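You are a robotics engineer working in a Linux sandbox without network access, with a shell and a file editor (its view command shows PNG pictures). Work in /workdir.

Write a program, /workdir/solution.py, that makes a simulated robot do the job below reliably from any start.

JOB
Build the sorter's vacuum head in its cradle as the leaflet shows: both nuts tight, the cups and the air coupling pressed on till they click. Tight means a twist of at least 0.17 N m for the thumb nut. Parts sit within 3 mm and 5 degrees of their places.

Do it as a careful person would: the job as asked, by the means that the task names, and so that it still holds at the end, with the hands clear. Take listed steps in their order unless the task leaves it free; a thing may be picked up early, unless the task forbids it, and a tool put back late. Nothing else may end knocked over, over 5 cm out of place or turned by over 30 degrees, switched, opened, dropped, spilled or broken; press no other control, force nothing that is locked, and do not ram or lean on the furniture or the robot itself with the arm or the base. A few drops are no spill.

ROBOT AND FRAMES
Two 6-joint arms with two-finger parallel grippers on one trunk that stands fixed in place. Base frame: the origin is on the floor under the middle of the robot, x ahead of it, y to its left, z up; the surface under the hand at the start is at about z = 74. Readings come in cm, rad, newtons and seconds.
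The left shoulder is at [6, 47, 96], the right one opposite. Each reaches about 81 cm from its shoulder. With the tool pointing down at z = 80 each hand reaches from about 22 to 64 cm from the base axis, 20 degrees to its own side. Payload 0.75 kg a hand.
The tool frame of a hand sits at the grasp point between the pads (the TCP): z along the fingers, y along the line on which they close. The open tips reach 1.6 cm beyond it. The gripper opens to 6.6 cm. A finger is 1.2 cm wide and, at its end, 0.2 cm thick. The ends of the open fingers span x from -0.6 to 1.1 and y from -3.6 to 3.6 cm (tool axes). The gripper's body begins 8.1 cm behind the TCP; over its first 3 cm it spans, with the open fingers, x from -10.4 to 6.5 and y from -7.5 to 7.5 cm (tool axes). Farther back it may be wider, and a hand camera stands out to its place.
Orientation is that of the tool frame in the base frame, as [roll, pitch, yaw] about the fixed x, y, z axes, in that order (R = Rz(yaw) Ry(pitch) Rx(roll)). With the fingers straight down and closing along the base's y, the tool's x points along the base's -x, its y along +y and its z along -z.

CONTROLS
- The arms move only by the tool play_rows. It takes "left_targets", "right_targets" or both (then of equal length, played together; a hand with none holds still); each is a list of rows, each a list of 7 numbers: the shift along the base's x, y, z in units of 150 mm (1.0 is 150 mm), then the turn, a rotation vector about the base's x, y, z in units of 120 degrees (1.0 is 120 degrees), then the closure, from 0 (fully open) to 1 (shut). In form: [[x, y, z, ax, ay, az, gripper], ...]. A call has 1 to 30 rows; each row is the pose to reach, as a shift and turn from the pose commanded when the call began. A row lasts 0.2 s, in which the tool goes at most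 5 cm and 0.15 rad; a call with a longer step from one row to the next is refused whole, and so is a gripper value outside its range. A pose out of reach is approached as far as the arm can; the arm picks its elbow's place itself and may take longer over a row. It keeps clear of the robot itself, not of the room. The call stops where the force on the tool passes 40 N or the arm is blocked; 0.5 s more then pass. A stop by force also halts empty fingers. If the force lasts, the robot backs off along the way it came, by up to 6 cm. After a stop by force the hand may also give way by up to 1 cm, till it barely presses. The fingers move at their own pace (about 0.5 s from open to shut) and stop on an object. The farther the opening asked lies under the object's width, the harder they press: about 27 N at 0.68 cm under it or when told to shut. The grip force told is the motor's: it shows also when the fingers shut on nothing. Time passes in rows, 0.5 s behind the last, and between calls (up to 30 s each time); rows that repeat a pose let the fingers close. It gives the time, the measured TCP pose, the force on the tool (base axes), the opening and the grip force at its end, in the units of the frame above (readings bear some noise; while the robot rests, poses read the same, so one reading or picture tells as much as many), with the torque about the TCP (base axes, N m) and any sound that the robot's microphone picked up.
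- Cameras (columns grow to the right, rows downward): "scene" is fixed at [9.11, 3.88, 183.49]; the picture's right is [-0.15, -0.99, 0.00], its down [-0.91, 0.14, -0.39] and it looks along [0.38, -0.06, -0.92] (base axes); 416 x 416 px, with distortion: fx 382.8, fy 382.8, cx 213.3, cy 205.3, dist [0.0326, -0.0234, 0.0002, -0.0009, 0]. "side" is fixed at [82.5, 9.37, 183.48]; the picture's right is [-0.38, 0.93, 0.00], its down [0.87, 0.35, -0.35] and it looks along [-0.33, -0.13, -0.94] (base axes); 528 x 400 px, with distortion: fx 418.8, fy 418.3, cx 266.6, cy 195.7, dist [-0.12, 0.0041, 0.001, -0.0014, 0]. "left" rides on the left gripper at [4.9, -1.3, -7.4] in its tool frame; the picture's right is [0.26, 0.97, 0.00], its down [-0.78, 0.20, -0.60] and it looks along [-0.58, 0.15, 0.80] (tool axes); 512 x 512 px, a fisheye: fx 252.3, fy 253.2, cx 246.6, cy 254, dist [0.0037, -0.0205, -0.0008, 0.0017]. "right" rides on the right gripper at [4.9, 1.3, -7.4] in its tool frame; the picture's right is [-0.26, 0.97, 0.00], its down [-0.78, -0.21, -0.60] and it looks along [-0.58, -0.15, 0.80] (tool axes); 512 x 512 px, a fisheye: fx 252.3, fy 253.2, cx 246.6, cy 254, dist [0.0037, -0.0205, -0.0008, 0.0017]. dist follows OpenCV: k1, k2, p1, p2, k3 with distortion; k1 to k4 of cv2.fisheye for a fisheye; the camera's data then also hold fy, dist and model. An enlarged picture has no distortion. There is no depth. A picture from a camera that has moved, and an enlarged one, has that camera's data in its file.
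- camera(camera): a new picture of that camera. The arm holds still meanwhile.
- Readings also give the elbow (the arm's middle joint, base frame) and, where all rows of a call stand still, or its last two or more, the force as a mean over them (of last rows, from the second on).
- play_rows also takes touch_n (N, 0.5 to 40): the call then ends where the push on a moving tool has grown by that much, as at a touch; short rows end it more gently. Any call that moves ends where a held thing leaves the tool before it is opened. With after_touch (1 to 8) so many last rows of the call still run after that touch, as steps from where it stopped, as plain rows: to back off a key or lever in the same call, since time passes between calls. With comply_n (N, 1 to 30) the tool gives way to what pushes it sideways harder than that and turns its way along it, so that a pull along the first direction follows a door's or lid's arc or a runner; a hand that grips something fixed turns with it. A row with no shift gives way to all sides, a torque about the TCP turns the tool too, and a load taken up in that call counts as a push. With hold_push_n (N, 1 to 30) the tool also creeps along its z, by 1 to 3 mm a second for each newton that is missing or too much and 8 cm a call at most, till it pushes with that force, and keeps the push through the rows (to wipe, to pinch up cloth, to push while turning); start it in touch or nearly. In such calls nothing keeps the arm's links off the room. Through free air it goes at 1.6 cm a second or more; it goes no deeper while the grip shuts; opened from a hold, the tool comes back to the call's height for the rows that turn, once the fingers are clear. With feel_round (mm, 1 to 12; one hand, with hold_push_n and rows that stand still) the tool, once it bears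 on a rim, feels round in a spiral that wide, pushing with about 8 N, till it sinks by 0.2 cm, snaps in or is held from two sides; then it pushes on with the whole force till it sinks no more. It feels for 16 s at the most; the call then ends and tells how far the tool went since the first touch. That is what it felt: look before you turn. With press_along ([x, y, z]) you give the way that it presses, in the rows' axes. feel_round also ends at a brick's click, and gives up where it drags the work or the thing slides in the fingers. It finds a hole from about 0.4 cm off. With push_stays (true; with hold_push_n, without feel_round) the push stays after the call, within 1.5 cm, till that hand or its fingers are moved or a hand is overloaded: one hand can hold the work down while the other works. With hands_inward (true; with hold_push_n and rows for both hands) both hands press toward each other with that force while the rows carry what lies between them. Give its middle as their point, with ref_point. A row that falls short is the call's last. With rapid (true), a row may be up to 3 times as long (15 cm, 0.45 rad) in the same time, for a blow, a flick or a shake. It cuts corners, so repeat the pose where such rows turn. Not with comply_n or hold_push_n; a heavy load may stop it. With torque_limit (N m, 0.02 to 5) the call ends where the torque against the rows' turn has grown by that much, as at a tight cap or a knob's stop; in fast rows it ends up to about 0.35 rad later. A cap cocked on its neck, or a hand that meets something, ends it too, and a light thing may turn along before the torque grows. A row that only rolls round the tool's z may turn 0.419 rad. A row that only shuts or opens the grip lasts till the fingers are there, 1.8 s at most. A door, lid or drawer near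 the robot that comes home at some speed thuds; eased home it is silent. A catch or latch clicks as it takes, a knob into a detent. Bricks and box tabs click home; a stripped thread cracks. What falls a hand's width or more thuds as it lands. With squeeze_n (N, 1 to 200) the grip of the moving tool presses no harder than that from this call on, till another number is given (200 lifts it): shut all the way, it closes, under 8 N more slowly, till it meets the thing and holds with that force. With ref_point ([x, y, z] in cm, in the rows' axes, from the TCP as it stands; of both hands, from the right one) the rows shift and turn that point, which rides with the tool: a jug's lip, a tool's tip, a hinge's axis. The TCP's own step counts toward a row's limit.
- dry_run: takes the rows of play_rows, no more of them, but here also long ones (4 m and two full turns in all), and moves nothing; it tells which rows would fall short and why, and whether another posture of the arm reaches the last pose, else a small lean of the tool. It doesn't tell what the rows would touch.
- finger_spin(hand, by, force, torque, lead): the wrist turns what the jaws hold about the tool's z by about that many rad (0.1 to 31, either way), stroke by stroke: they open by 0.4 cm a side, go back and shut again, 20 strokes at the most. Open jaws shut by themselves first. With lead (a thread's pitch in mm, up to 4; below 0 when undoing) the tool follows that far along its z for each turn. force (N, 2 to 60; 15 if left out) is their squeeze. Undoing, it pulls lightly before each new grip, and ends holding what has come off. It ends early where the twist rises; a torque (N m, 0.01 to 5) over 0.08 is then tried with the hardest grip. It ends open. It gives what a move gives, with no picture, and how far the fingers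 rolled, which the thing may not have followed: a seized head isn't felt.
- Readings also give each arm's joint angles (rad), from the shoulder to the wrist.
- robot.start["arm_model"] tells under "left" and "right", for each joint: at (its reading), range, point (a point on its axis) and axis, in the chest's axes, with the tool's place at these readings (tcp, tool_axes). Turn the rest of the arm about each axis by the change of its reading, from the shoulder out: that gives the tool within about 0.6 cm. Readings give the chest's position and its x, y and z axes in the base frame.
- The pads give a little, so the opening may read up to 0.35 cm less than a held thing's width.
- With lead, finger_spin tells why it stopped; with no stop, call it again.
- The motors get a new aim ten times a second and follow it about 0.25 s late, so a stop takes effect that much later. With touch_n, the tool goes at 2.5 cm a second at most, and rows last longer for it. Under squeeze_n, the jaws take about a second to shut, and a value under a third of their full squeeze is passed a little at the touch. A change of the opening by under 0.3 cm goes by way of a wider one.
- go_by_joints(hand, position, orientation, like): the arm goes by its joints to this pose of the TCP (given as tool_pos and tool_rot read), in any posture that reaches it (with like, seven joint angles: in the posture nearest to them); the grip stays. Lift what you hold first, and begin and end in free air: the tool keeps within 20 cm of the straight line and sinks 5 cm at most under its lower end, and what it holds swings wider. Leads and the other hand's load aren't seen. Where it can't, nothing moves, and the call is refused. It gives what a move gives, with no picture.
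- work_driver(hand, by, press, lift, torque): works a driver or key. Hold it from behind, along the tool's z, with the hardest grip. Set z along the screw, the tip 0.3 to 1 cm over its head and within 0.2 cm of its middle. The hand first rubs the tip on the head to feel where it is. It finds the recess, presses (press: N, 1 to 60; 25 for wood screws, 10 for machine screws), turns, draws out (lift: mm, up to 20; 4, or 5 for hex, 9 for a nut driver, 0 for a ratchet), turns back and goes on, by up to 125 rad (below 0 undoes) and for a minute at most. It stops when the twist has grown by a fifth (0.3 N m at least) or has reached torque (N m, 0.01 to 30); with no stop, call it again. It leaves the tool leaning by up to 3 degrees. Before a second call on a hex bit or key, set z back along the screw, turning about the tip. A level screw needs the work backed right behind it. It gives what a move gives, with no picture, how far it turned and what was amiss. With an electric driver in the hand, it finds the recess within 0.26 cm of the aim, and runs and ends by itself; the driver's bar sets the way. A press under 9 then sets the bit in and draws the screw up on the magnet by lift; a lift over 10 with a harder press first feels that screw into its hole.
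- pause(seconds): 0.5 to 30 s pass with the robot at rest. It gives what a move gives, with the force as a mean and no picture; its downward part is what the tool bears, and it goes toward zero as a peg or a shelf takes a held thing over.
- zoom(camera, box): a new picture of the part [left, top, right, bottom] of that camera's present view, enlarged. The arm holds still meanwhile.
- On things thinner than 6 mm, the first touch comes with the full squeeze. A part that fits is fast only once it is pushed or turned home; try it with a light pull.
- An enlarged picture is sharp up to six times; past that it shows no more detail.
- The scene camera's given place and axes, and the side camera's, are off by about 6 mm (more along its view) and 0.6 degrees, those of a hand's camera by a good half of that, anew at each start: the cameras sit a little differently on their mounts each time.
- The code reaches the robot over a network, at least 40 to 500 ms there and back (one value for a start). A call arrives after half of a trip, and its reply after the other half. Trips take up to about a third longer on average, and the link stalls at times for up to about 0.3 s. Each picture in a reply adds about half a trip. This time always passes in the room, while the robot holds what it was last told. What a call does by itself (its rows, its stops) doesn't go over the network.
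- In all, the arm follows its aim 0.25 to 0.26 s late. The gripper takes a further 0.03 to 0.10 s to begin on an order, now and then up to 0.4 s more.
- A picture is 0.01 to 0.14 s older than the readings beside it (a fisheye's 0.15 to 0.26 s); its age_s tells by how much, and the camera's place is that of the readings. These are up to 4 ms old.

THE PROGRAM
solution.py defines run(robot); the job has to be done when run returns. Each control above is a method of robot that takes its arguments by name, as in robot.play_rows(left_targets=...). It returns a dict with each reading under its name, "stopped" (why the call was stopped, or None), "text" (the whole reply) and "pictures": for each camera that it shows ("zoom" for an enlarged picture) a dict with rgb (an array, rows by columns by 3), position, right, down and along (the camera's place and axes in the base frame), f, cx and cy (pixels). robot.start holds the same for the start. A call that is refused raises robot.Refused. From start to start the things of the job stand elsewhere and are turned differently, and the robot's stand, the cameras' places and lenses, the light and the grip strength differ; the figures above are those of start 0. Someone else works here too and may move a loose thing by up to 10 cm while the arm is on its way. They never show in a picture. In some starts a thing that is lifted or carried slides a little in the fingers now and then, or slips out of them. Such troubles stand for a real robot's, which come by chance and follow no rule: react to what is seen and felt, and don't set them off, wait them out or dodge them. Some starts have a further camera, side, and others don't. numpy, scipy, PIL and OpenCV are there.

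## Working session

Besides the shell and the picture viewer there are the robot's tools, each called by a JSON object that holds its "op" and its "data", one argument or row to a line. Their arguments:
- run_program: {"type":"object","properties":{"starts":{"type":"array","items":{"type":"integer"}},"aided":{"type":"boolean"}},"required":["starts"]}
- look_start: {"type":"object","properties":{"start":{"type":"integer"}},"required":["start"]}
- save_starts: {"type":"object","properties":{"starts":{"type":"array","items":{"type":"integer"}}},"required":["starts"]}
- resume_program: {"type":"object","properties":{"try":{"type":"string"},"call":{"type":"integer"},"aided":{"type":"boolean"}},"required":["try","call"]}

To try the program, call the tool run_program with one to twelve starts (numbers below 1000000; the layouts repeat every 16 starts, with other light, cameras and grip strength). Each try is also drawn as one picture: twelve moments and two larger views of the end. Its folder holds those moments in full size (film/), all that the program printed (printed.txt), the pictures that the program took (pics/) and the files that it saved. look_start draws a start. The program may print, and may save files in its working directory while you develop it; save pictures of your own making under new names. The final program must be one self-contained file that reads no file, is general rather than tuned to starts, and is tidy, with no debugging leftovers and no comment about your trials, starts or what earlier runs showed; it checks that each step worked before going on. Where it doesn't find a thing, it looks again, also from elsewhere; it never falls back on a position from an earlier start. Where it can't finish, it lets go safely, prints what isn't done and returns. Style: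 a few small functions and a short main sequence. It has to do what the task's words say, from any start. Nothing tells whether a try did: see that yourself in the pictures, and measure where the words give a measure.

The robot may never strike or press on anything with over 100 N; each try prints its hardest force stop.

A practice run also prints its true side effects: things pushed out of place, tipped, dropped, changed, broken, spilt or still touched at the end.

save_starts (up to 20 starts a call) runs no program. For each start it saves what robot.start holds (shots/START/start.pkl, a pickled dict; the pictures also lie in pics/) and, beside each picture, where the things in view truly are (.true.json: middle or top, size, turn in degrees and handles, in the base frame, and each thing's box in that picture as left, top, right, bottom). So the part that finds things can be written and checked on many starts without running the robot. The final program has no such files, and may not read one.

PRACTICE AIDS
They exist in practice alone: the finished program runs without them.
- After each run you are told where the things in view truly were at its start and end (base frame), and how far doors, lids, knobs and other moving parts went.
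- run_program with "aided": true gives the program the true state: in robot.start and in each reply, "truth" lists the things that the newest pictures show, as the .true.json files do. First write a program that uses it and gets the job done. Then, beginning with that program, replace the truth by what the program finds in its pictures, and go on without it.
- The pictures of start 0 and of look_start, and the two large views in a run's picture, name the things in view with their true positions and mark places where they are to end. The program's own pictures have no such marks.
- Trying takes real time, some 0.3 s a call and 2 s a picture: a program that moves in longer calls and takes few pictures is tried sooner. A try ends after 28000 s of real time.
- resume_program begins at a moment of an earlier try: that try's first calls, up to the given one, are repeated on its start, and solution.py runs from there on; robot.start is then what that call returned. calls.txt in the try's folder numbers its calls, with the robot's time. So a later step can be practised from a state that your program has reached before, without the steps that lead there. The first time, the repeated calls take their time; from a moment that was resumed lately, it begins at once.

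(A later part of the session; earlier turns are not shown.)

```bash
cd /workdir && cat job0.py x2.py x5.py x6.py x7.py; cat lay.txt | head -80
```

```text
def best_hold(arm, at, tilt, roll, width, things, lift, spare):
    """The roomiest tool pose that pinches an upright thing at a point with a given lean, and its merit."""
    points, best = hand_points(width), (-np.inf, None)
    for turned in range(-180, 180, 10):
        pose = gripped(at, lean(heading(arm.hand, at) + turned, tilt, roll))
        if arm.reaches(pose, spare) and arm.reaches(raised(pose, lift)):
            P = carry(pose, points)
            room = min(clearance(P, things), P[:, 2].min() - TABLE + 0.5, 1.2)
            best = max(best, (room - 0.002 * abs(turned), pose), key=lambda option: option[0])
    return best


def plan(arm, part, seat, things, rolls=(0,)):
    others, options = [thing for thing in things if thing is not part], []
    for tilt, roll in itertools.product(range(0, 56, 3), rolls):
        put = best_hold(arm, seat[:3, 3] + part.pinch * UP, tilt, roll, part.width + 0.8, others, 4, 0.04)
        if put[0] > 0:
            take = best_hold(arm, part.at + part.pinch * UP, tilt, roll, part.width + 1.4, others, 4, 0.0)
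            options.append((min(put[0], take[0]) - 0.01 * tilt, take[1], put[1], tilt))
    return max(options, key=lambda option: option[0])


def facing(pose, at):
    """An upright frame at a point, with y along the line on which the fingers close."""
    y = unit(pose[:3, 1] * [1, 1, 0])
    return frame(at, np.column_stack([np.cross(y, UP), y, UP]))


def bounds(part, pose):
    return carry(pose, list(itertools.product((-1, 1), (-1, 1), (0, part.solids[-1].profile[-1, 1]))))


def screens(things, *but):
    return [(thing.solids, thing.pose) for thing in things if thing not in but]


def take(arm, part, pose, things):
    part.pose = facing(pose, part.at)
    held = inv(pose) @ part.pose
    arm.closure = 1 - (part.width + 1.6) / 6.6
    arm.travel(raised(pose, 5))
    view = arm.look(bounds(part, part.pose))
    old = part.pose
    part.pose, share = locate(view, part.solids, part.pose, [0.6, 0.6, 0.02, 0.002, 0.002, 0.001], screens=screens(things, part), step=0.08)
    print('take', part.name, 'share %.2f' % share, show(gap(old, part.pose))); snap(view, [(part.solids, part.pose)], 'take')
    pose = facing(pose, part.at) @ inv(held)
    arm.lower(pose); say(arm, 'down', pose)
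    before = arm.pose
    arm.grip(0); say(arm, 'shut', pose)
    held = inv(before) @ part.pose
    arm.slide(raised(pose, 5))
    return held


def see_held(arm, part, held, view):
    pose, share = locate(view, part.solids, arm.pose @ held, [0.25, 0.1, 0.2, 0.02, 0.06, 0.001], step=0.08)
    print('held', 'share %.2f' % share, show(gap(held, inv(arm.pose) @ pose)))
    part.pose = pose
    return inv(arm.pose) @ pose
def gripped(at, R):
    return frame(at, R) @ frame(-PINCH)
def run(robot):
    robot=Timed(robot); robot.n=39
    S=pickle.load(open('/workdir/runs/008_start0/state.pkl','rb')); cradle=S['cradle']; s0=pickle.load(open('/workdir/shots/0/start.pkl','rb'))
    st=robot.start; robot.start=s0
    arms=left,right=[Arm(robot,h) for h in SIDE]
    for a,d in zip(arms,S['arms']): a.offsets,a.mount=d[:2]; a.reading=st
    R=rz(np.radians(-159)); block=frame(np.array([41.1,28.8,74])-2*R[:,1],R)
    grasp=gripped((-0.6,0,2.2),lean(0,40,180))
    T=block@grasp; print(np.degrees(ik('left',T)))
    left.travel(raised(T,5)); say(left,'hover',raised(T,5))
    v=left.look(); block,sh=locate(v,BLOCK,block,[1,1,.1,.005,.005,.05]); print(sh,block[:3,3]); snap(v,[(BLOCK,block)],'block')
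    T=block@grasp
    left.grip(4.5); left.slide(raised(T,2)); left.settle(raised(T,2)); left.slide(T,stride=1); left.settle(T); say(left,'down',T)
    left.grip(0); say(left,'shut',T)
    held=inv(grasp)
    left.slide(raised(T,7)); say(left,'up',raised(T,7))
    v=left.look(); b2,sh=locate(v,BLOCK,left.pose@held,[1,1,1,.1,.3,.1],(6,4,3,2,1,.5)); print(sh,show(gap(held,inv(left.pose)@b2))); snap(v,[(BLOCK,b2)],'held')
    held=inv(left.pose)@b2
    seat=raised(cradle,PLATE)
    for r in range(0,15):
        goal=seat@frame((0,-1.8,0),turn([np.radians(r),0,0]))@frame((0,1.8,0))
        if left.reaches(goal@inv(held)) and left.reaches(raised(goal@inv(held),3)): break
    print('roll',r)
    G=goal@inv(held)
    left.slide(frame((-3,0,6))@G,raised(G,3),stride=3); left.settle(raised(G,2.2)); say(left,'over',raised(G,2.2))
    v=left.look(); b2,sh=locate(v,BLOCK,left.pose@held,[1,1,1,.1,.3,.1]); print(sh,show(gap(held,inv(left.pose)@b2))); held=inv(left.pose)@b2
    c2,sh=locate(v,CRADLE,cradle,[.3,.3,.2,.004,.004,.01],screens=[(BLOCK,b2)]); print(sh,show(gap(cradle,c2))); snap(v,[(BLOCK,b2),(CRADLE,c2)],'over')
    G=c2@inv(cradle)@goal@inv(held)
    left.settle(raised(G,1.8)); say(left,'over',raised(G,1.8))
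    for z in (.8,0,0):
        left.slide(raised(G,z),stride=.7); say(left,'down',raised(G,z))
    v=left.look(); b2,sh=locate(v,BLOCK,left.pose@held,[1,1,1,.1,.3,.1]); print(sh,show(gap(seat,b2))); snap(v,[(BLOCK,b2)],'in')
    left.grip(4.5); say(left,'open',G)
    left.slide(raised(G,6)); say(left,'up',G)
    v=left.look(); b2,sh=locate(v,BLOCK,seat,[1,1,1,.1,.1,.1]); print(sh,show(gap(seat,b2)))
    c2,sh=locate(v,CRADLE,cradle,[.3,.3,.2,.004,.004,.01],screens=[(BLOCK,b2)]); print(sh,show(gap(c2,b2))); snap(v,[(BLOCK,b2),(CRADLE,c2)],'in')
    save(robot,arms,cradle=cradle,block=b2)
    # keeper: off-centre hold
    keeper=frame((63,33,75.6),rz(-np.pi/2)); grasp=gripped((-7.5,0,.3),lean(0,30,180)); T=keeper@grasp
    left.travel(raised(T,5)); v=left.look(); keeper,sh=locate(v,KEEPER,keeper,[1,1,.2,.005,.005,.05]); print(sh,keeper[:3,3]); snap(v,[(KEEPER,keeper)],'keeper')
    T=keeper@grasp; left.grip(4.2); left.slide(raised(T,2)); left.settle(raised(T,2)); left.slide(T,stride=1); left.settle(T); say(left,'down',T)
    left.grip(0); say(left,'shut',T); held=inv(grasp)
    for z in (2.5,3.5):
        left.slide(raised(T,z),stride=1); say(left,'up',raised(T,z))
        v=left.look(); b2,sh=locate(v,KEEPER,left.pose@held,[1,1,1,.1,.3,.1],(8,6,4,3,2,1,.5)); print(sh,show(gap(held,inv(left.pose)@b2)),show(gap(keeper,b2))); snap(v,[(KEEPER,b2)],'held')
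def insert(arm,part,held,G,block,at,depth,things,push=10):
    seat=block.pose@frame(at)
    arm.travel(raised(G,depth+3.5)); arm.lower(raised(G,depth+1)); say(arm,'hover',raised(G,depth+1))
    view=arm.look(np.vstack([bounds(part,arm.pose@held),bounds(part,seat)]),margin=60)
    held=see_held(arm,part,held,view)
    b,sh=locate(view,BLOCK,block.pose,[.3,.3,.1,.002,.002,.003],screens=screens(things,block,things[0])); print('block %.2f'%sh,show(gap(block.pose,b))); snap(view,[(BLOCK,b),(part.solids,part.pose)],'hover')
    seat=facing(G,carry(b,at)); G=seat@inv(held)
    arm.lower(raised(G,depth+.25)); say(arm,'near',raised(G,depth))
    r=arm.play([arm.pose]*3,hold_push_n=push,feel_round=3,press_along=[0,0,-1]); say(arm,'felt',G)
    part.pose=seat
    return G,held
def release(arm,part,G):
    arm.grip(part.width+.8); say(arm,'open',G); T=raised(G,6); arm.slide(T); say(arm,'up',T)
def run(robot):
    robot=Timed(robot)
    arms,S=restore(robot,'/workdir/runs/011_start0/state0133.pkl'); left,right=arms; things=S['things']; block=things[1]
    right.rising=True; park(left)
    try:
      G,held=insert(right,things[5],S['held'],S['G'],block,(6.9,0,.8),1.8,things); release(right,things[5],G)
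      for part,at,depth in ((things[6],(-6.9,0,.8),1.8),(things[7],(2.3,0,.8),1.8)):
        merit,T,G,tilt=plan(right,part,block.pose@frame(at),things); print(part.name,'merit %.2f tilt'%merit,tilt,np.degrees(ik('right',T)).round(),np.degrees(ik('right',G)).round())
        held=take(right,part,T,things); say(right,'lifted',raised(T,5))
        G,held=insert(right,part,held,G,block,at,depth,things); release(right,part,G)
      park(right)
      print([(t['name'],t['centre'],t['tilt']) for t in truth(robot,'side') if 'stem' in t['name']])
      keeper=Thing('keeper',frame((63.2,33.1,75.6),rz(-np.pi/2))); things.append(keeper)
      grasp=gripped((-7.5,0,.3),lean(0,33,180)); T=keeper.pose@grasp; left.closure=1-4.2/6.6
      left.travel(raised(T,5)); v=left.look(); keeper.pose,sh=locate(v,KEEPER,keeper.pose,[1,1,.2,.005,.005,.05]); print(sh,keeper.at)
      T=keeper.pose@grasp; left.lower(T); say(left,'down',T); left.grip(0); held=inv(grasp)
      left.slide(raised(T,4)); say(left,'lifted',raised(T,4))
      G=raised(block.pose,BLOCK_TOP)@grasp
      left.slide(frame((-4,0,10))@T,frame((-4,0,9))@G,raised(G,7.5)); left.lower(raised(G,5)); say(left,'hover',raised(G,5))
      save(robot,arms,things=things,held=held)
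      v=left.look(); keeper.pose,sh=locate(v,KEEPER,left.pose@held,[.3,.2,.2,.05,.05,.02]); print('keeper',sh,show(gap(held,inv(left.pose)@keeper.pose))); held=inv(left.pose)@keeper.pose
      b,sh=locate(v,BLOCK,block.pose,[.3,.3,.1,.002,.002,.005],screens=screens(things,block,things[0])); print('block %.2f'%sh,show(gap(block.pose,b))); snap(v,[(KEEPER,keeper.pose),(BLOCK,b)],'hover')
      G=raised(b,BLOCK_TOP)@inv(held)
      left.lower(raised(G,4.25)); say(left,'near',raised(G,4))
      v=left.look(); k,sh=locate(v,KEEPER,left.pose@held,[.3,.2,.2,.05,.05,.02]); print('keeper',sh,show(gap(raised(b,2.6),k))); snap(v,[(KEEPER,k)],'near')
      left.play([left.pose]*3,hold_push_n=6,feel_round=3,press_along=[0,0,-1]); say(left,'felt',G)
      v=left.look(); k,sh=locate(v,KEEPER,left.pose@held,[.3,.2,.3,.05,.1,.02],(6,4,3,2,1,.5)); print('keeper',sh,show(gap(raised(b,2.6),k))); snap(v,[(KEEPER,k)],'felt')
      left.lower(raised(G,.4)); say(left,'low',G)
      v=left.look(); k,sh=locate(v,KEEPER,left.pose@held,[.3,.2,.3,.05,.1,.02],(6,4,3,2,1,.5)); print('keeper',sh,show(gap(raised(b,2.6),k))); snap(v,[(KEEPER,k)],'low')
      release(left,keeper,G); keeper.pose=raised(block.pose,2.6)
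      v=left.look(); k,sh=locate(v,KEEPER,raised(b,2.6),[.3,.2,.3,.05,.1,.02],(6,4,3,2,1,.5)); print('keeper',sh,show(gap(raised(b,2.6),k))); snap(v,[(KEEPER,k)],'after')
      save(robot,arms,things=things)
    finally: finish(robot)
def insert(arm,part,held,G,block,at,depth,things,push=10):
    seat=block.pose@frame(at)
    arm.travel(raised(G,depth+3.5)); arm.lower(raised(G,depth+1)); say(arm,'hover',raised(G,depth+1))
    view=arm.look(np.vstack([bounds(part,arm.pose@held),bounds(part,seat)]),margin=60)
    held=see_held(arm,part,held,view)
    b,sh=locate(view,BLOCK,block.pose,[.3,.3,.1,.002,.002,.003],screens=screens(things,block,things[0])); print('block %.2f'%sh,show(gap(block.pose,b))); snap(view,[(BLOCK,b),(part.solids,part.pose)],'hover')
    seat=facing(G,carry(b,at)); G=seat@inv(held)
    arm.lower(raised(G,depth+.25)); say(arm,'near',raised(G,depth))
    r=arm.play([arm.pose]*3,hold_push_n=push,feel_round=3,press_along=[0,0,-1]); say(arm,'felt',G)
    part.pose=seat
    return G,held
def release(arm,part,G):
    arm.grip(part.width+.8); say(arm,'open',G); T=raised(G,6); arm.slide(T); say(arm,'up',T)
def check(arm,part,seat,name):
    v=arm.look(np.vstack([bounds(part,raised(seat,2)),bounds(part,seat)]),margin=30)
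    best=max((locate(v,part.solids,raised(seat,z),[.2,.2,.3,.05,.05,.001],(1.5,1,.6,.4,.3),step=.08) for z in np.arange(0,2.2,.3)),key=lambda f:f[1])
    print(name,'%.2f'%best[1],show(gap(seat,best[0]))); snap(v,[(part.solids,best[0])],name); return best[0]
def run(robot):
    robot=Timed(robot)
    arms,S=restore(robot,'/workdir/runs/012_start0/state0221.pkl'); left,right=arms; things=S['things']; block=things[1]
    try:
      part=things[12]; at=(-11.8,0,3.1); depth=1.7
      merit,T,G,tilt=plan(left,part,block.pose@frame(at),things); print(part.name,'merit %.2f tilt'%merit,tilt,np.degrees(ik('left',T)).round(),np.degrees(ik('left',G)).round())
      held=take(left,part,T,things); say(left,'lifted',raised(T,5))
      G,held=insert(left,part,held,G,block,at,depth,things,8); seat=part.pose
      check(left,part,seat,'nut')
      save(robot,arms,things=things,held=held,G=G)
      for i in range(4):
        left.reading=r=robot.finger_spin(hand='left',by=8,force=15,lead=1.0,torque=.22); say(left,'spun',G)
        check(left,part,seat,'nut')
        print([(t['name'],t['centre'],t['tilt'],t['yaw']) for t in truth(robot,'side') if 'nut' in t['name']])
      left.closure=1-left.width/6.6; release(left,part,G); park(left)
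      part=things[8]; at=(6.9,0,5.6); depth=1.0
      merit,T,G,tilt=plan(right,part,block.pose@frame(at),things); print(part.name,'merit %.2f tilt'%merit,tilt,np.degrees(ik('right',T)).round(),np.degrees(ik('right',G)).round())
      held=take(right,part,T,things); say(right,'lifted',raised(T,5))
      G,held=insert(right,part,held,G,block,at,depth,things,14); seat=part.pose
      check(right,part,raised(seat,-.5),'cup'); release(right,part,G); check(right,part,raised(seat,-.5),'cup')
      save(robot,arms,things=things)
    finally: finish(robot)
def nuts(robot): return [(t['centre'],t['tilt'],t['yaw']) for t in truth(robot,'side') if 'nut' in t['name'] and abs(t['centre'][0]-57)<3]
def run(robot):
    robot=Timed(robot)
    arms,S=restore(robot,'/workdir/runs/013_start0/state0243.pkl'); left,right=arms; things=S['things']; block=things[1]; part=things[12]
    try:
      at=part.at+1.6*UP
      def pose(r): return frame(at,lean(heading('left',at),8,0)@rz(r))@frame((0,0,-0.9))
      def centre(r):
        left.grip(3.5); left.slide(raised(pose(ik('left',left.goal)[5]),1)); left.roll(r-ik('left',left.goal)[5]); left.slide(pose(r)); say(left,'centred',left.goal)
      centre(-1.3)
      for i in range(26):
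        left.grip(0,squeeze_n=10); w=left.width
        r=left.roll(2.6,0.2,bear=0.5*(i<3),torque_limit=0.22); say(left,'turned w0=%.2f twist %.3f roll %.2f'%(w,left.twist,left.angles[5]),pose(left.angles[5])@frame(R=rz(-left.angles[5]+ik('left',left.goal)[5])))
        if i%3==2: print(nuts(robot))
        if r['stopped'] or left.twist>.17:
            centre(-0.4); left.grip(0,squeeze_n=200); say(left,'hard',left.goal)
            for k in range(14):
                r=left.roll(0.06); print('    twist %.3f roll %.2f'%(left.twist,left.angles[5]),show(wgap(left.goal,left.pose)),extra(r),nuts(robot) if left.twist>.15 else '')
                if left.twist>.62 or r['stopped']: break
                if k==5 and left.twist<.18: break
            if left.twist>.3: break
            centre(-1.3)
        else:
            left.grip(3.5); left.roll(-2.6)
      left.relax(); left.grip(3.4); left.slide(raised(left.goal,4)); print(nuts(robot))
      save(robot,arms,things=things)
    finally: finish(robot)
start 0 ['scene', 'right', 'left', 'side'] [35.12, 1.88, 95.46] [36.65, -31.53, 99.05] [-0.0, -0.01, 95.99] [1.0, -0.0004, 0.0]
  scene [  9.11   3.88 183.49] 382.8 (416, 416, 3) side [ 82.5    9.37 183.48] 252.3 246.6 254.0 (512, 512, 3)
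     air coupling [43.0, -30.0, 76.1] [1.8, 1.8, 4.3] 42.0
     brass stem [63.0, -36.5, 77.3] [1.2, 1.2, 5.8] -90.0
     brass stem [63.0, -32.0, 77.3] [1.2, 1.2, 5.8] -90.0
     brass stem [63.0, -27.5, 77.3] [1.2, 1.2, 5.8] -90.0
     brass stem [63.0, -23.0, 77.3] [1.2, 1.2, 5.8] -90.0
     keeper plate [63.0, 33.0, 75.8] [27.0, 3.0, 0.5] -90.0
     manifold block [41.1, 28.8, 76.4] [27.0, 7.6, 4.8] -159.0
     suction cup [42.6, -8.8, 75.3] [2.9, 2.9, 2.6] -57.0
     suction cup [48.9, -31.8, 75.3] [2.9, 2.9, 2.6] -180.0
     suction cup [57.4, -23.7, 75.3] [2.9, 2.9, 2.6] 107.0
     suction cup [68.4, -46.1, 75.3] [2.9, 2.9, 2.6] 12.0
     thumb nut [50.8, 10.0, 75.1] [2.5, 2.5, 2.2] 170.0
     thumb nut [72.1, -34.2, 75.1] [2.5, 2.5, 2.2] 6.0
start 1 ['scene', 'right', 'left', 'side'] [35.07, 2.82, 100.08] [33.94, -24.47, 105.92] [0.01, 0.0, 96.01] [1.0, -0.0004, 0.0]
  scene [ 26.65  14.21 188.91] 422.6 (416, 416, 3) side [ 89.12  20.   217.34] 252.3 246.6 254.0 (512, 512, 3)
     air coupling [31.7, -29.0, 76.1] [1.8, 1.8, 4.3] 118.0
     brass stem [63.0, -36.5, 77.3] [1.2, 1.2, 5.8] -90.0
     brass stem [63.0, -32.0, 77.3] [1.2, 1.2, 5.8] -90.0
     brass stem [63.0, -27.5, 77.3] [1.2, 1.2, 5.8] -90.0
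     brass stem [63.0, -23.0, 77.3] [1.2, 1.2, 5.8] -90.0
     keeper plate [63.0, 33.0, 75.8] [27.0, 3.0, 0.5] -90.0
     manifold block [38.5, 10.1, 76.4] [27.0, 7.6, 4.8] -155.0
     suction cup [48.8, -10.1, 75.3] [2.9, 2.9, 2.6] -94.0
     suction cup [60.0, -47.9, 75.3] [2.9, 2.9, 2.6] -33.0
     suction cup [67.9, -15.8, 75.3] [2.9, 2.9, 2.6] -117.0
     suction cup [72.5, -28.1, 75.3] [2.9, 2.9, 2.6] -12.0
     thumb nut [41.8, -21.5, 75.1] [2.5, 2.5, 2.2] -39.0
     thumb nut [42.4, -10.4, 75.1] [2.5, 2.5, 2.2] -20.0
start 2 ['scene', 'right', 'left', 'side'] [28.02, 7.2, 107.95] [40.41, -33.33, 97.83] [0.01, -0.01, 96.0] [1.0, 0.0, 0.0]
  scene [ 14.82 -37.42 217.24] 561.4 (416, 416, 3) side [ 79.63 -10.31 183.6 ] 252.3 246.6 254.0 (512, 512, 3)
     air coupling [56.2, -25.2, 76.1] [1.8, 1.8, 4.3] 108.0
     brass stem [63.0, -36.5, 77.3] [1.2, 1.2, 5.8] -90.0
     brass stem [63.0, -32.0, 77.3] [1.2, 1.2, 5.8] -90.0
     brass stem [63.0, -27.5, 77.3] [1.2, 1.2, 5.8] -90.0
     brass stem [63.0, -23.0, 77.3] [1.2, 1.2, 5.8] -90.0
     keeper plate [63.0, 33.0, 75.8] [27.0, 3.0, 0.5] -90.0
     manifold block [47.0, 9.8, 76.4] [27.0, 7.6, 4.8] -110.0
     suction cup [38.0, -9.0, 75.3] [2.9, 2.9, 2.6] -85.0
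     suction cup [38.9, -26.4, 75.3] [2.9, 2.9, 2.6] 99.0
     suction cup [42.4, -18.0, 75.3] [2.9, 2.9, 2.6] 173.0
     suction cup [44.8, -44.4, 75.3] [2.9, 2.9, 2.6] -17.0
     thumb nut [55.3, -45.4, 75.1] [2.5, 2.5, 2.2] 47.0
     thumb nut [56.3, -19.9, 75.1] [2.5, 2.5, 2.2] -180.0
start 3 ['scene', 'right', 'left', 'side'] [34.76, 5.88, 102.65] [34.1, -34.1, 108.68] [-0.01, -0.01, 95.99] [1.0, 0.0, 0.0]
  scene [ 25.26  -4.71 190.72] 384.6 (416, 416, 3) side [ 82.91 -47.33 172.95] 252.3 246.6 254.0 (512, 512, 3)
     air coupling [63.6, -49.9, 76.1] [1.8, 1.8, 4.3] 63.0
     brass stem [63.0, -36.5, 77.3] [1.2, 1.2, 5.8] -90.0
     brass stem [63.0, -32.0, 77.3] [1.2, 1.2, 5.8] -90.0
     brass stem [63.0, -27.5, 77.3] [1.2, 1.2, 5.8] -90.0
     brass stem [63.0, -23.0, 77.3] [1.2, 1.2, 5.8] -90.0
     keeper plate [63.0, 33.0, 75.8] [27.0, 3.0, 0.5] -90.0
     manifold block [42.4, 31.0, 76.4] [27.0, 7.6, 4.8] -66.0
     suction cup [42.4, -5.2, 75.3] [2.9, 2.9, 2.6] 123.0
     suction cup [51.1, -1.8, 75.3] [2.9, 2.9, 2.6] -162.0
     suction cup [55.3, -42.3, 75.3] [2.9, 2.9, 2.6] 101.0
     suction cup [69.0, -16.0, 75.3] [2.9, 2.9, 2.6] -117.0
     thumb nut [44.5, -42.0, 75.1] [2.5, 2.5, 2.2] -74.0
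     thumb nut [55.6, -31.5, 75.1] [2.5, 2.5, 2.2] -156.0
start 4 ['scene', 'right', 'left', 'side'] [27.97, 7.03, 106.35] [36.88, -19.51, 99.76] [0.0, -0.0, 96.0] [1.0, -0.0004, 0.0]
  scene [ 10.02   0.66 218.67] 554.4 (416, 416, 3) side [ 63.38 -14.8  184.91] 252.3 246.6 254.0 (512, 512, 3)
     air coupling [56.0, -30.8, 76.1] [1.8, 1.8, 4.3] 78.0
     brass stem [63.0, -36.5, 77.3] [1.2, 1.2, 5.8] -90.0
     brass stem [63.0, -32.0, 77.3] [1.2, 1.2, 5.8] -90.0
     brass stem [63.0, -27.5, 77.3] [1.2, 1.2, 5.8] -90.0
     brass stem [63.0, -23.0, 77.3] [1.2, 1.2, 5.8] -90.0
     keeper plate [63.0, 33.0, 75.8] [27.0, 3.0, 0.5] -90.0
     manifold block [44.0, 20.1, 76.4] [27.0, 7.6, 4.8] -160.0
     suction cup [42.0, -12.6, 75.3] [2.9, 2.9, 2.6] -170.0
     suction cup [44.5, -40.3, 75.3] [2.9, 2.9, 2.6] 83.0
     suction cup [46.5, -1.4, 75.3] [2.9, 2.9, 2.6] -42.0
     suction cup [51.8, -7.1, 75.3] [2.9, 2.9, 2.6] 40.0
     thumb nut [37.7, -28.7, 75.1] [2.5, 2.5, 2.2] -159.0
     thumb nut [51.8, -35.8, 75.1] [2.5, 2.5, 2.2] 129.0
start 5 ['scene', 'right', 'left', 'side'] [34.83, 5.49, 101.83] [37.42, -29.52, 104.96] [0.0, 0.01, 96.0] [1.0, -0.0004, 0.0]
  scene [ 16.37  13.97 184.06] 364.5 (416, 416, 3) side [ 57.61 -31.69 184.04] 252.3 246.6 254.0 (512, 512, 3)
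     air coupling [55.4, -43.4, 76.1] [1.8, 1.8, 4.3] 148.0
     brass stem [63.0, -36.5, 77.3] [1.2, 1.2, 5.8] -90.0
     brass stem [63.0, -32.0, 77.3] [1.2, 1.2, 5.8] -90.0
```

{"op": "run_program", "data": {
  "starts": [12,13,14,15],
  "aided": true
}}

```text
start 12: the program ran to its end; ended at 17 s after 18 calls; force stops 0; side effects: none; picture: runs/022_start12/film.png
truly, at the start (base frame, cm): manifold block middle [38.8, 40.4, 76.4], turned 24.0 degrees; brass stem middle [63.0, -23.0, 77.3], turned -90.0 degrees; brass stem middle [63.0, -27.5, 77.3], turned -90.0 degrees; brass stem middle [63.0, -32.0, 77.3], turned -90.0 degrees; brass stem middle [63.0, -36.5, 77.3], turned -90.0 degrees; keeper plate middle [63.0, 33.0, 75.8], turned -90.0 degrees; suction cup middle [44.5, -36.9, 75.3], turned -28.0 degrees; suction cup middle [52.2, -32.8, 75.3], turned 84.0 degrees; suction cup middle [72.9, -40.6, 75.3], turned 78.0 degrees; suction cup middle [73.7, -47.1, 75.3], turned -66.0 degrees; thumb nut middle [45.1, -8.4, 75.1], turned 136.0 degrees; thumb nut middle [54.3, -25.9, 75.1], turned -144.0 degrees; air coupling middle [58.4, -19.1, 76.1], turned 110.0 degrees
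truly, at the end (base frame, cm): manifold block middle [38.8, 40.4, 76.4], turned 24.0 degrees; brass stem middle [63.0, -23.0, 77.3], turned -90.0 degrees; brass stem middle [63.0, -27.5, 77.3], turned -90.0 degrees; brass stem middle [63.0, -32.0, 77.3], turned -90.0 degrees; brass stem middle [63.0, -36.5, 77.3], turned -90.0 degrees; keeper plate middle [63.0, 33.0, 75.8], turned -90.0 degrees; suction cup middle [44.5, -36.9, 75.3], turned -28.0 degrees; suction cup middle [52.2, -32.8, 75.3], turned 84.0 degrees; suction cup middle [72.9, -40.6, 75.3], turned 78.0 degrees; suction cup middle [73.7, -47.1, 75.3], turned -66.0 degrees; thumb nut middle [45.1, -8.4, 75.1], turned 136.0 degrees; thumb nut middle [54.3, -25.9, 75.1], turned -144.0 degrees; air coupling middle [58.4, -19.1, 76.1], turned 110.0 degrees
parked t=7 [0.06 -0.03 0.17 | 0.1 -0.4 -0.1] q [-40.3 123. ] F [3.0, 1.0, 2.9] w 6.59 g 0.0 
[ 21.22  54.29 106.68]
parked t=11 [0.01 0.04 0.06 | -0.1 0.0 0.1] q [-40.1 123.1] F [3.1, -2.0, 1.9] w 6.59 g 0.1 
[ 21.17 -54.28 106.57]

start 13: the program ran to its end; ended at 13 s after 18 calls; force stops 0; side effects: none; picture: runs/022_start13/film.png
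truly, at the start (base frame, cm): manifold block middle [42.1, 20.3, 76.4], turned 4.0 degrees; brass stem middle [63.0, -27.5, 77.3], turned -90.0 degrees; brass stem middle [63.0, -32.0, 77.3], turned -90.0 degrees; brass stem middle [63.0, -36.5, 77.3], turned -90.0 degrees; keeper plate middle [63.0, 33.0, 75.8], turned -90.0 degrees; suction cup middle [40.0, -21.7, 75.3], turned -165.0 degrees; suction cup middle [58.6, -45.2, 75.3], turned 58.0 degrees; suction cup middle [38.4, -47.8, 75.3], turned -23.0 degrees; suction cup middle [49.0, -46.2, 75.3], turned -165.0 degrees; thumb nut middle [55.8, -35.1, 75.1], turned -23.0 degrees; thumb nut middle [50.7, -37.1, 75.1], turned -31.0 degrees; air coupling middle [47.7, -12.1, 76.1], turned -100.0 degrees
truly, at the end (base frame, cm): manifold block middle [42.1, 20.3, 76.4], turned 4.0 degrees; brass stem middle [63.0, -23.0, 77.3], turned -90.0 degrees; brass stem middle [63.0, -32.0, 77.3], turned -90.0 degrees; brass stem middle [63.0, -36.5, 77.3], turned -90.0 degrees; keeper plate middle [63.0, 33.0, 75.8], turned -90.0 degrees; suction cup middle [40.0, -21.7, 75.3], turned -165.0 degrees; suction cup middle [58.6, -45.2, 75.3], turned 58.0 degrees; suction cup middle [38.4, -47.8, 75.3], turned -23.0 degrees; suction cup middle [49.0, -46.2, 75.3], turned -165.0 degrees; thumb nut middle [55.8, -35.1, 75.1], turned -23.0 degrees; thumb nut middle [50.7, -37.1, 75.1], turned -31.0 degrees; air coupling middle [47.7, -12.1, 76.1], turned -100.0 degrees
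parked t=7 [-0.12 0.04 0.05 | 0.5 -0.1 -0.0] q [-40.5 123.3] F [3.2, 1.0, 2.6] w 6.6 g 0.1 head pan, tilt: [-0.122, 0.822]
[ 21.04  54.36 106.56]
parked t=11 [-0.00 0.13 0.14 | -0.0 -0.3 0.1] q [-40.4 123.1] F [3.0, -1.4, 2.2] w 6.6 g 0.1 head pan, tilt: [-0.122, 0.822]
[ 21.16 -54.19 106.65]

start 14: the program ran to its end; ended at 16 s after 19 calls; force stops 0; side effects: none; picture: runs/022_start14/film.png
truly, at the start (base frame, cm): manifold block middle [39.6, 22.7, 76.4], turned -136.0 degrees; brass stem middle [63.0, -23.0, 77.3], turned -90.0 degrees; brass stem middle [63.0, -27.5, 77.3], turned -90.0 degrees; brass stem middle [63.0, -32.0, 77.3], turned -90.0 degrees; brass stem middle [63.0, -36.5, 77.3], turned -90.0 degrees; keeper plate middle [63.0, 33.0, 75.8], turned -90.0 degrees; suction cup middle [45.7, -48.5, 75.3], turned 15.0 degrees; suction cup middle [65.0, -13.7, 75.3], turned -78.0 degrees; suction cup middle [40.6, 6.9, 75.3], turned -76.0 degrees; suction cup middle [36.9, -39.2, 75.3], turned 80.0 degrees; thumb nut middle [47.3, -11.5, 75.1], turned -161.0 degrees; thumb nut middle [45.3, -38.1, 75.1], turned -73.0 degrees; air coupling middle [38.5, -11.2, 76.1], turned 47.0 degrees
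truly, at the end (base frame, cm): manifold block middle [39.6, 22.7, 76.4], turned -136.0 degrees; brass stem middle [63.0, -23.0, 77.3], turned -90.0 degrees; brass stem middle [63.0, -27.5, 77.3], turned -90.0 degrees; brass stem middle [63.0, -32.0, 77.3], turned -90.0 degrees; brass stem middle [63.0, -36.5, 77.3], turned -90.0 degrees; keeper plate middle [63.0, 33.0, 75.8], turned -90.0 degrees; suction cup middle [45.7, -48.5, 75.3], turned 15.0 degrees; suction cup middle [65.0, -13.7, 75.3], turned -78.0 degrees; suction cup middle [40.6, 6.9, 75.3], turned -76.0 degrees; suction cup middle [36.9, -39.2, 75.3], turned 80.0 degrees; thumb nut middle [47.3, -11.5, 75.1], turned -161.0 degrees; thumb nut middle [45.3, -38.1, 75.1], turned -73.0 degrees; air coupling middle [38.5, -11.2, 76.1], turned 47.0 degrees
parked t=8 [0.03 0.12 -0.04 | 0.2 -0.3 0.0] q [-40.2 123.3] F [2.4, 0.4, 3.1] w 6.61 g 0.1 
[ 21.19  54.44 106.47]
parked t=13 [-0.09 -0.08 0.10 | -0.0 -0.0 0.2] q [-40.2 123. ] F [3.1, 0.1, 2.6] w 6.61 g 0.1 
[ 21.07 -54.4  106.61]

start 15: the program ran to its end; ended at 23 s after 19 calls; force stops 0; side effects: none; picture: runs/022_start15/film.png
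truly, at the start (base frame, cm): manifold block middle [37.8, 20.3, 76.4], turned 78.0 degrees; brass stem middle [63.0, -23.0, 77.3], turned -90.0 degrees; brass stem middle [63.0, -27.5, 77.3], turned -90.0 degrees; brass stem middle [63.0, -32.0, 77.3], turned -90.0 degrees; brass stem middle [63.0, -36.5, 77.3], turned -90.0 degrees; keeper plate middle [63.0, 33.0, 75.8], turned -90.0 degrees; suction cup middle [74.2, -36.8, 75.3], turned -5.0 degrees; suction cup middle [48.9, -8.3, 75.3], turned -128.0 degrees; suction cup middle [65.1, -10.8, 75.3], turned -42.0 degrees; suction cup middle [34.8, -18.7, 75.3], turned 26.0 degrees; thumb nut middle [44.7, -41.1, 75.1], turned -114.0 degrees; thumb nut middle [48.9, 8.6, 75.1], turned -87.0 degrees; air coupling middle [48.3, -30.7, 76.1], turned 37.0 degrees
truly, at the end (base frame, cm): manifold block middle [37.8, 20.3, 76.4], turned 78.0 degrees; brass stem middle [63.0, -23.0, 77.3], turned -90.0 degrees; brass stem middle [63.0, -27.5, 77.3], turned -90.0 degrees; brass stem middle [63.0, -32.0, 77.3], turned -90.0 degrees; brass stem middle [63.0, -36.5, 77.3], turned -90.0 degrees; keeper plate middle [63.0, 33.0, 75.8], turned -90.0 degrees; suction cup middle [74.2, -36.8, 75.3], turned -5.0 degrees; suction cup middle [48.9, -8.3, 75.3], turned -128.0 degrees; suction cup middle [65.1, -10.8, 75.3], turned -42.0 degrees; suction cup middle [34.8, -18.7, 75.3], turned 26.0 degrees; thumb nut middle [44.7, -41.1, 75.1], turned -114.0 degrees; thumb nut middle [48.9, 8.6, 75.1], turned -87.0 degrees; air coupling middle [48.3, -30.7, 76.1], turned 37.0 degrees
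parked t=9 [0.15 -0.05 0.11 | 0.1 -0.2 -0.2] q [-40.  122.9] F [2.9, 0.7, 4.2] w 6.59 g 0.1 
[ 21.31  54.27 106.62]
parked t=14 [0.10 -0.01 0.12 | -0.2 -0.2 0.1] q [-40.1 122.9] F [4.1, -0.9, 2.5] w 6.59 g 0.0 
[ 21.26 -54.33 106.63]
```

View /workdir/start0/pics/000_scene.png

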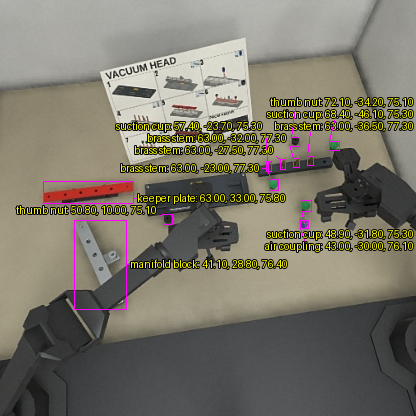

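```bash
cd /workdir && cat dev.py; cat lay.py; python - <<'E'
import re
rows=open('lay.txt').read().split('start ')[1:]
for r in rows:
    L=r.split('\n'); print('S',L[0].split()[0], 'side' in L[0], L[1].strip()[:90])
    print('   ',' | '.join(re.sub(r'\] \[.*\]',']',l.strip()).replace('air coupling','CPL').replace('manifold block','BLK').replace('suction cup','cup').replace('thumb nut','nut') for l in L[2:] if l.strip() and 'stem' not in l and 'keeper' not in l))
E
```

```text
import pickle, glob, sys, time
from PIL import Image
for _m in ('kin','vis','things'): exec(open('/workdir/%s.py'%_m).read())
np.set_printoptions(precision=3,suppress=True,linewidth=170)
def draw(view, items, scale=1, crop=None):
    im=cv2.resize(view.lens['rgb'],None,fx=scale,fy=scale,interpolation=cv2.INTER_CUBIC).copy()
    for k,(solids,pose,*scr) in enumerate(items):
        rows=visible_edges(solids,pose,0.08 if view.focal[0]>600 else 0.25,scr[0] if scr else ())
        uv=view.pixels(carry(pose,rows[:,:3]))
        for u,v in (uv[view.shows(uv)]+.5)*scale-.5:
            cv2.circle(im,(int(round(u)),int(round(v))),0 if scale<2 else 1,[(255,0,255),(0,255,255),(255,255,0),(255,128,0)][k%4],-1)
    return im
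def montage(ims,cols,out='/workdir/pics/a.png'):
    h=max(i.shape[0] for i in ims); w=max(i.shape[1] for i in ims); rows=(len(ims)+cols-1)//cols
    M=np.zeros((rows*h,cols*w,3),np.uint8)
    for k,i in enumerate(ims): M[k//cols*h:k//cols*h+i.shape[0],k%cols*w:k%cols*w+i.shape[1]]=i
    Image.fromarray(M).save(out)
def ray(view,u,v):
    from scipy.optimize import least_squares
    r=least_squares(lambda x: view.pixels(np.array([x[0],x[1],1.]))-[u,v],[0,0]).x
    return unit(np.array([r[0],r[1],1.]))
def hit(view,u,v,z,pose=None):
    T=view.pose if pose is None else pose
    d=T[:3,:3]@ray(view,u,v); return T[:3,3]+d*(z-T[2,3])/d[2]
def ortho(view,pose,xr,yr,z,res=0.025):
    x=np.arange(xr[0],xr[1],res); y=np.arange(yr[1],yr[0],-res); X,Y=np.meshgrid(x,y)
    uv=view.pixels(carry(pose,np.dstack([X,Y,0*X+z]))); im=view.colours(uv)*view.shows(uv,0)[...,None]
    return im
def refine(model, par, free, sets, reaches, step=.1, spread=(1,1,1,.1,.1,.1), verbose=True):
    """sets: list of dict(views,pose,kw,screens). model(par,**kw)->solids. Joint GN on geometry + poses."""
    from scipy.spatial import cKDTree
    for reach in reaches:
        H=np.eye(len(free))*4.; g=np.zeros(len(free)); res=[]; keep=[]
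        for S in sets:
            kw=S.get('kw',{}); solids=model(par,**kw); pose=S['pose']; scr=S.get('screens',())
            pose,sh,_=fit_pose(S['views'],solids,S.get('guess',pose),S.get('spread',spread),[reach],scr,step,start=pose); S['pose']=pose; S['share']=sh
            rows=visible_edges(solids,pose,step,scr); eye=inv(pose)[:3,3]
            ms=[match_edges(v,pose,rows,max(1.5,np.radians(reach)*v.focal[0])) for v in S['views']]
            R=np.vstack([m[0] for m in ms])
            if len(R)<5: continue
            def mis(T,dP=None):
                out=[];i=0
                for v,(r,n,uv,_) in zip(S['views'],ms):
                    P=r[:,:3]+(0 if dP is None else dP[i:i+len(r)]); i+=len(r)
                    out.append(np.sum(n*(v.pixels(carry(T,P))-uv),axis=1))
                return np.concatenate(out)
            e=mis(pose); Jp=np.column_stack([(mis(nudged(pose,d))-e)*1e4 for d in np.eye(6)*1e-4]); Jg=[]
            base=[s.outline(eye,step) if s.hue is not None else None for s in solids]
            for k in free:
                p2=dict(par); p2[k]+=1e-3; s2=model(p2,**kw); dP=np.zeros((len(R),3))
                for i,s in enumerate(s2):
                    sel=R[:,12]==i
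                    if s.hue is None or not sel.any(): continue
                    o=s.outline(eye,step); _,j=cKDTree(np.c_[o[:,:3],o[:,6:9]]).query(np.c_[R[sel,:3],R[sel,6:9]])
                    d=o[j,:3]-R[sel,:3]; d-=o[j,3:6]*np.sum(d*o[j,3:6],1)[:,None]; d[np.linalg.norm(d,axis=1)>.005]=0; dP[sel]=d
                Jg.append((mis(pose,dP)-e)*1e3)
            Jg=np.array(Jg).T
            w=np.concatenate([np.full(len(m[0]),max(1.5,np.radians(reach)*v.focal[0])) for m,v in zip(ms,S['views'])]); sc=np.maximum(.4*w,.8)
            wt=np.clip((np.concatenate([m[3] for m in ms])-3)/12,0,1)/(1+(e/sc)**2)**2/sc**2
            A=Jp.T@(Jp*wt[:,None])+np.diag(1/np.square(S.get('spread',spread))); B=Jp.T@(Jg*wt[:,None])
            H+=Jg.T@(Jg*wt[:,None])-B.T@np.linalg.solve(A,B); g+=Jg.T@(wt*e)-B.T@np.linalg.solve(A,Jp.T@(wt*e)+np.diag(1/np.square(S.get('spread',spread)))@gap(S.get('guess',pose),pose)); res.append(np.median(np.abs(e)))
            keep.append((S,A,B))
        x=-np.linalg.solve(H,g)
        for k,d in zip(free,x): par[k]+=d
        for S,A,B in keep: S['pose']=nudged(S['pose'],-np.linalg.solve(A,B@x))
    if verbose: print('res %.2f'%np.mean(res),'share %.2f'%np.mean([S['share'] for S in sets]),' '.join('%s=%.3f(%.0f)'%(k,par[k],1000*s) for k,s in zip(free,np.sqrt(np.diag(inv(H))))))
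    return par
MOUNT={'left':frame([4.88,-1.29,-7.33],turn([-0.5438,-0.4188,1.2644])),'right':frame([4.84,1.24,-7.40],turn([-0.448,-0.5823,1.7592]))}
def mount_of(r,h):
    st=int(r.split('start')[-1]); s=pickle.load(open(f'/workdir/shots/{st}/start.pkl','rb'))
    P,sh,_=fit_pose([View(s['pictures'][h])],fingers(6.6),inv(MOUNT[h]),[.4,.4,.4,.005,.005,.005],[5,4,3,2,1,.5,.3],step=.1)
    return inv(P)
def score(view,rows,pose,d=2.5):
    uv,a,o=(view.pixels(carry(pose,rows[:,:3]+.01*k)) for k in (0,rows[:,3:6],rows[:,6:9]))
    n=unit((a-uv)[:,::-1]*[1,-1]); n*=np.sign(np.sum(n*(o-uv),1))[:,None]
    c=view.colours(np.stack([uv-d*n,uv+d*n],1)); drop=c[:,0]-c[:,1]
    s=np.where(np.any(rows[:,9:12],1),np.sum(drop*rows[:,9:12],1),np.linalg.norm(drop,axis=1))
    return np.sum(np.clip(s,-30,60)*view.shows(uv))
hand_screen=whole_fingers
import pickle, json, glob
for i in range(16):
    s=pickle.load(open(f'shots/{i}/start.pkl','rb'))
    th={}
    for f in glob.glob(f'shots/{i}/pics/*.true.json'):
        for t in json.load(open(f))['things']:
            th[(t['name'],tuple(t['centre']))]=t
    print('start',i,list(s['pictures']), s['left_tool_pos'], s['right_tool_pos'], s['chest position'], s['chest axes'][0])
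    print('  scene',s['pictures']['scene']['position'],s['pictures']['scene']['f'],s['pictures']['scene']['rgb'].shape, 'side', s['pictures'].get('side',{}).get('position'), s['pictures']['left']['f'],s['pictures']['left']['cx'],s['pictures']['left']['cy'],s['pictures']['left']['rgb'].shape)
    for k in sorted(th):
        t=th[k]; print('    ',t['name'],t['centre'],t['size'],t['yaw'])
S 0 True scene [  9.11   3.88 183.49] 382.8 (416, 416, 3) side [ 82.5    9.37 183.48] 252.3 246.6 2
    CPL [43.0, -30.0, 76.1] 42.0 | BLK [41.1, 28.8, 76.4] -159.0 | cup [42.6, -8.8, 75.3] -57.0 | cup [48.9, -31.8, 75.3] -180.0 | cup [57.4, -23.7, 75.3] 107.0 | cup [68.4, -46.1, 75.3] 12.0 | nut [50.8, 10.0, 75.1] 170.0 | nut [72.1, -34.2, 75.1] 6.0
S 1 True scene [ 26.65  14.21 188.91] 422.6 (416, 416, 3) side [ 89.12  20.   217.34] 252.3 246.6 2
    CPL [31.7, -29.0, 76.1] 118.0 | BLK [38.5, 10.1, 76.4] -155.0 | cup [48.8, -10.1, 75.3] -94.0 | cup [60.0, -47.9, 75.3] -33.0 | cup [67.9, -15.8, 75.3] -117.0 | cup [72.5, -28.1, 75.3] -12.0 | nut [41.8, -21.5, 75.1] -39.0 | nut [42.4, -10.4, 75.1] -20.0
S 2 True scene [ 14.82 -37.42 217.24] 561.4 (416, 416, 3) side [ 79.63 -10.31 183.6 ] 252.3 246.6 2
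    CPL [56.2, -25.2, 76.1] 108.0 | BLK [47.0, 9.8, 76.4] -110.0 | cup [38.0, -9.0, 75.3] -85.0 | cup [38.9, -26.4, 75.3] 99.0 | cup [42.4, -18.0, 75.3] 173.0 | cup [44.8, -44.4, 75.3] -17.0 | nut [55.3, -45.4, 75.1] 47.0 | nut [56.3, -19.9, 75.1] -180.0
S 3 True scene [ 25.26  -4.71 190.72] 384.6 (416, 416, 3) side [ 82.91 -47.33 172.95] 252.3 246.6 2
    CPL [63.6, -49.9, 76.1] 63.0 | BLK [42.4, 31.0, 76.4] -66.0 | cup [42.4, -5.2, 75.3] 123.0 | cup [51.1, -1.8, 75.3] -162.0 | cup [55.3, -42.3, 75.3] 101.0 | cup [69.0, -16.0, 75.3] -117.0 | nut [44.5, -42.0, 75.1] -74.0 | nut [55.6, -31.5, 75.1] -156.0
S 4 True scene [ 10.02   0.66 218.67] 554.4 (416, 416, 3) side [ 63.38 -14.8  184.91] 252.3 246.6 2
    CPL [56.0, -30.8, 76.1] 78.0 | BLK [44.0, 20.1, 76.4] -160.0 | cup [42.0, -12.6, 75.3] -170.0 | cup [44.5, -40.3, 75.3] 83.0 | cup [46.5, -1.4, 75.3] -42.0 | cup [51.8, -7.1, 75.3] 40.0 | nut [37.7, -28.7, 75.1] -159.0 | nut [51.8, -35.8, 75.1] 129.0
S 5 True scene [ 16.37  13.97 184.06] 364.5 (416, 416, 3) side [ 57.61 -31.69 184.04] 252.3 246.6 2
    CPL [55.4, -43.4, 76.1] 148.0 | BLK [41.5, 30.0, 76.4] 61.0 | cup [40.8, -10.7, 75.3] 96.0 | cup [41.7, -45.2, 75.3] -107.0 | cup [48.1, -19.4, 75.3] -18.0 | cup [49.7, -33.8, 75.3] -75.0 | nut [46.1, -40.0, 75.1] -41.0 | nut [46.1, -13.1, 75.1] 159.0
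S 6 True scene [ 29.01 -38.15 183.55] 416.4 (416, 416, 3) side [ -6.1   18.34 215.68] 252.3 246.6 2
    CPL [64.5, -47.0, 74.9] -176.0 | BLK [42.3, 18.1, 76.4] 73.0 | cup [33.2, -24.7, 75.3] -83.0 | cup [50.1, -23.0, 75.3] -25.0 | cup [50.4, -10.0, 75.3] -132.0 | cup [72.6, -27.3, 75.3] -110.0 | nut [54.6, -42.3, 75.1] 77.0 | nut [69.8, -18.5, 75.1] -6.0
S 7 True scene [ 16.66  29.58 181.04] 374.3 (416, 416, 3) side [ 89.86  30.66 213.31] 252.3 246.6 2
    CPL [48.1, -23.1, 76.1] 44.0 | BLK [43.3, 42.9, 76.4] -40.0 | cup [39.1, -40.0, 75.3] 170.0 | cup [52.0, -1.0, 75.3] 102.0 | cup [54.6, -35.4, 75.3] 134.0 | cup [68.2, -16.5, 75.3] -124.0 | nut [49.9, -27.8, 75.1] 2.0 | nut [50.6, -6.4, 75.1] 89.0
S 8 True scene [ 11.47 -25.19 223.34] 534.4 (416, 416, 3) side [ 74.73 -12.13 190.21] 252.3 246.6 2
    CPL [45.7, -32.9, 76.1] -176.0 | BLK [41.1, 41.1, 76.4] -115.0 | cup [40.3, -10.3, 75.3] -46.0 | cup [43.7, -46.8, 75.3] -179.0 | cup [48.8, -9.3, 75.3] 112.0 | cup [70.3, -14.9, 75.3] 39.0 | nut [46.1, -39.0, 75.1] -25.0 | nut [67.8, -36.8, 75.1] 169.0
S 9 True scene [  7.56 -25.89 214.38] 539.0 (416, 416, 3) side [ 73.28 -12.83 181.67] 252.3 246.6 2
    CPL [75.2, -27.3, 76.1] 165.0 | BLK [44.5, 35.7, 76.4] 111.0 | cup [35.5, -6.2, 75.3] 61.0 | cup [41.6, -41.1, 75.3] 59.0 | cup [46.8, -3.7, 75.3] 88.0 | cup [53.2, -35.3, 75.3] -106.0 | nut [53.4, -29.1, 75.1] -128.0 | nut [68.7, -30.8, 75.1] -141.0
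S 10 True scene [  9.33  38.7  212.75] 522.9 (416, 416, 3) side [ 77.87 -11.   180.41] 252.3 246.6 2
    CPL [42.5, -39.0, 76.1] 16.0 | leaflet [77.6, 6.1, 87.3] -92.0 | BLK [43.7, 28.2, 76.4] -86.0 | cup [36.2, -15.4, 75.3] 95.0 | cup [40.6, -4.5, 75.3] 146.0 | cup [50.7, 2.2, 75.3] 87.0 | cup [53.3, -24.9, 75.3] -172.0 | nut [46.8, -2.7, 75.1] -95.0 | nut [75.8, -27.8, 75.1] -164.0
S 11 True scene [ 14.63  32.19 217.25] 561.4 (416, 416, 3) side [ 59.37   0.33 188.53] 252.3 246.6 2
    CPL [46.9, -8.3, 76.1] -12.0 | BLK [41.1, 28.7, 76.4] 134.0 | cup [40.0, -16.9, 75.3] -156.0 | cup [42.1, 3.9, 75.3] 33.0 | cup [56.8, -19.2, 75.3] -36.0 | cup [68.3, -32.7, 75.3] -43.0 | nut [32.8, -22.2, 75.1] 40.0 | nut [74.9, -36.2, 75.1] 114.0
S 12 True scene [ 73.66 -18.05 188.82] 358.9 (416, 416, 3) side [ 12.53   3.96 188.85] 252.3 246.6 2
    CPL [58.4, -19.1, 76.1] 110.0 | BLK [38.8, 40.4, 76.4] 24.0 | cup [44.5, -36.9, 75.3] -28.0 | cup [52.2, -32.8, 75.3] 84.0 | cup [72.9, -40.6, 75.3] 78.0 | cup [73.7, -47.1, 75.3] -66.0 | nut [45.1, -8.4, 75.1] 136.0 | nut [54.3, -25.9, 75.1] -144.0
S 13 True scene [-12.41  -1.02 150.18] 197.0 (416, 416, 3) side [ 53.19 -13.82 191.56] 252.3 246.6 2
    CPL [47.7, -12.1, 76.1] -100.0 | BLK [42.1, 20.3, 76.4] 4.0 | cup [38.4, -47.8, 75.3] -23.0 | cup [40.0, -21.7, 75.3] -165.0 | cup [49.0, -46.2, 75.3] -165.0 | cup [58.6, -45.2, 75.3] 58.0 | nut [50.7, -37.1, 75.1] -31.0 | nut [55.8, -35.1, 75.1] -23.0
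S 14 True scene [ -6.07 -19.19 218.11] 506.7 (416, 416, 3) side [ 69.25   7.91 188.75] 252.3 246.6 2
    CPL [38.5, -11.2, 76.1] 47.0 | BLK [39.6, 22.7, 76.4] -136.0 | cup [36.9, -39.2, 75.3] 80.0 | cup [40.6, 6.9, 75.3] -76.0 | cup [45.7, -48.5, 75.3] 15.0 | cup [65.0, -13.7, 75.3] -78.0 | nut [45.3, -38.1, 75.1] -73.0 | nut [47.3, -11.5, 75.1] -161.0
S 15 True scene [ 34.65  10.84 224.15] 496.0 (416, 416, 3) side [-1.3000e-01 -5.5320e+01  1.5824e+02
    CPL [48.3, -30.7, 76.1] 37.0 | BLK [37.8, 20.3, 76.4] 78.0 | cup [34.8, -18.7, 75.3] 26.0 | cup [48.9, -8.3, 75.3] -128.0 | cup [65.1, -10.8, 75.3] -42.0 | cup [74.2, -36.8, 75.3] -5.0 | nut [44.7, -41.1, 75.1] -114.0 | nut [48.9, 8.6, 75.1] -87.0
```

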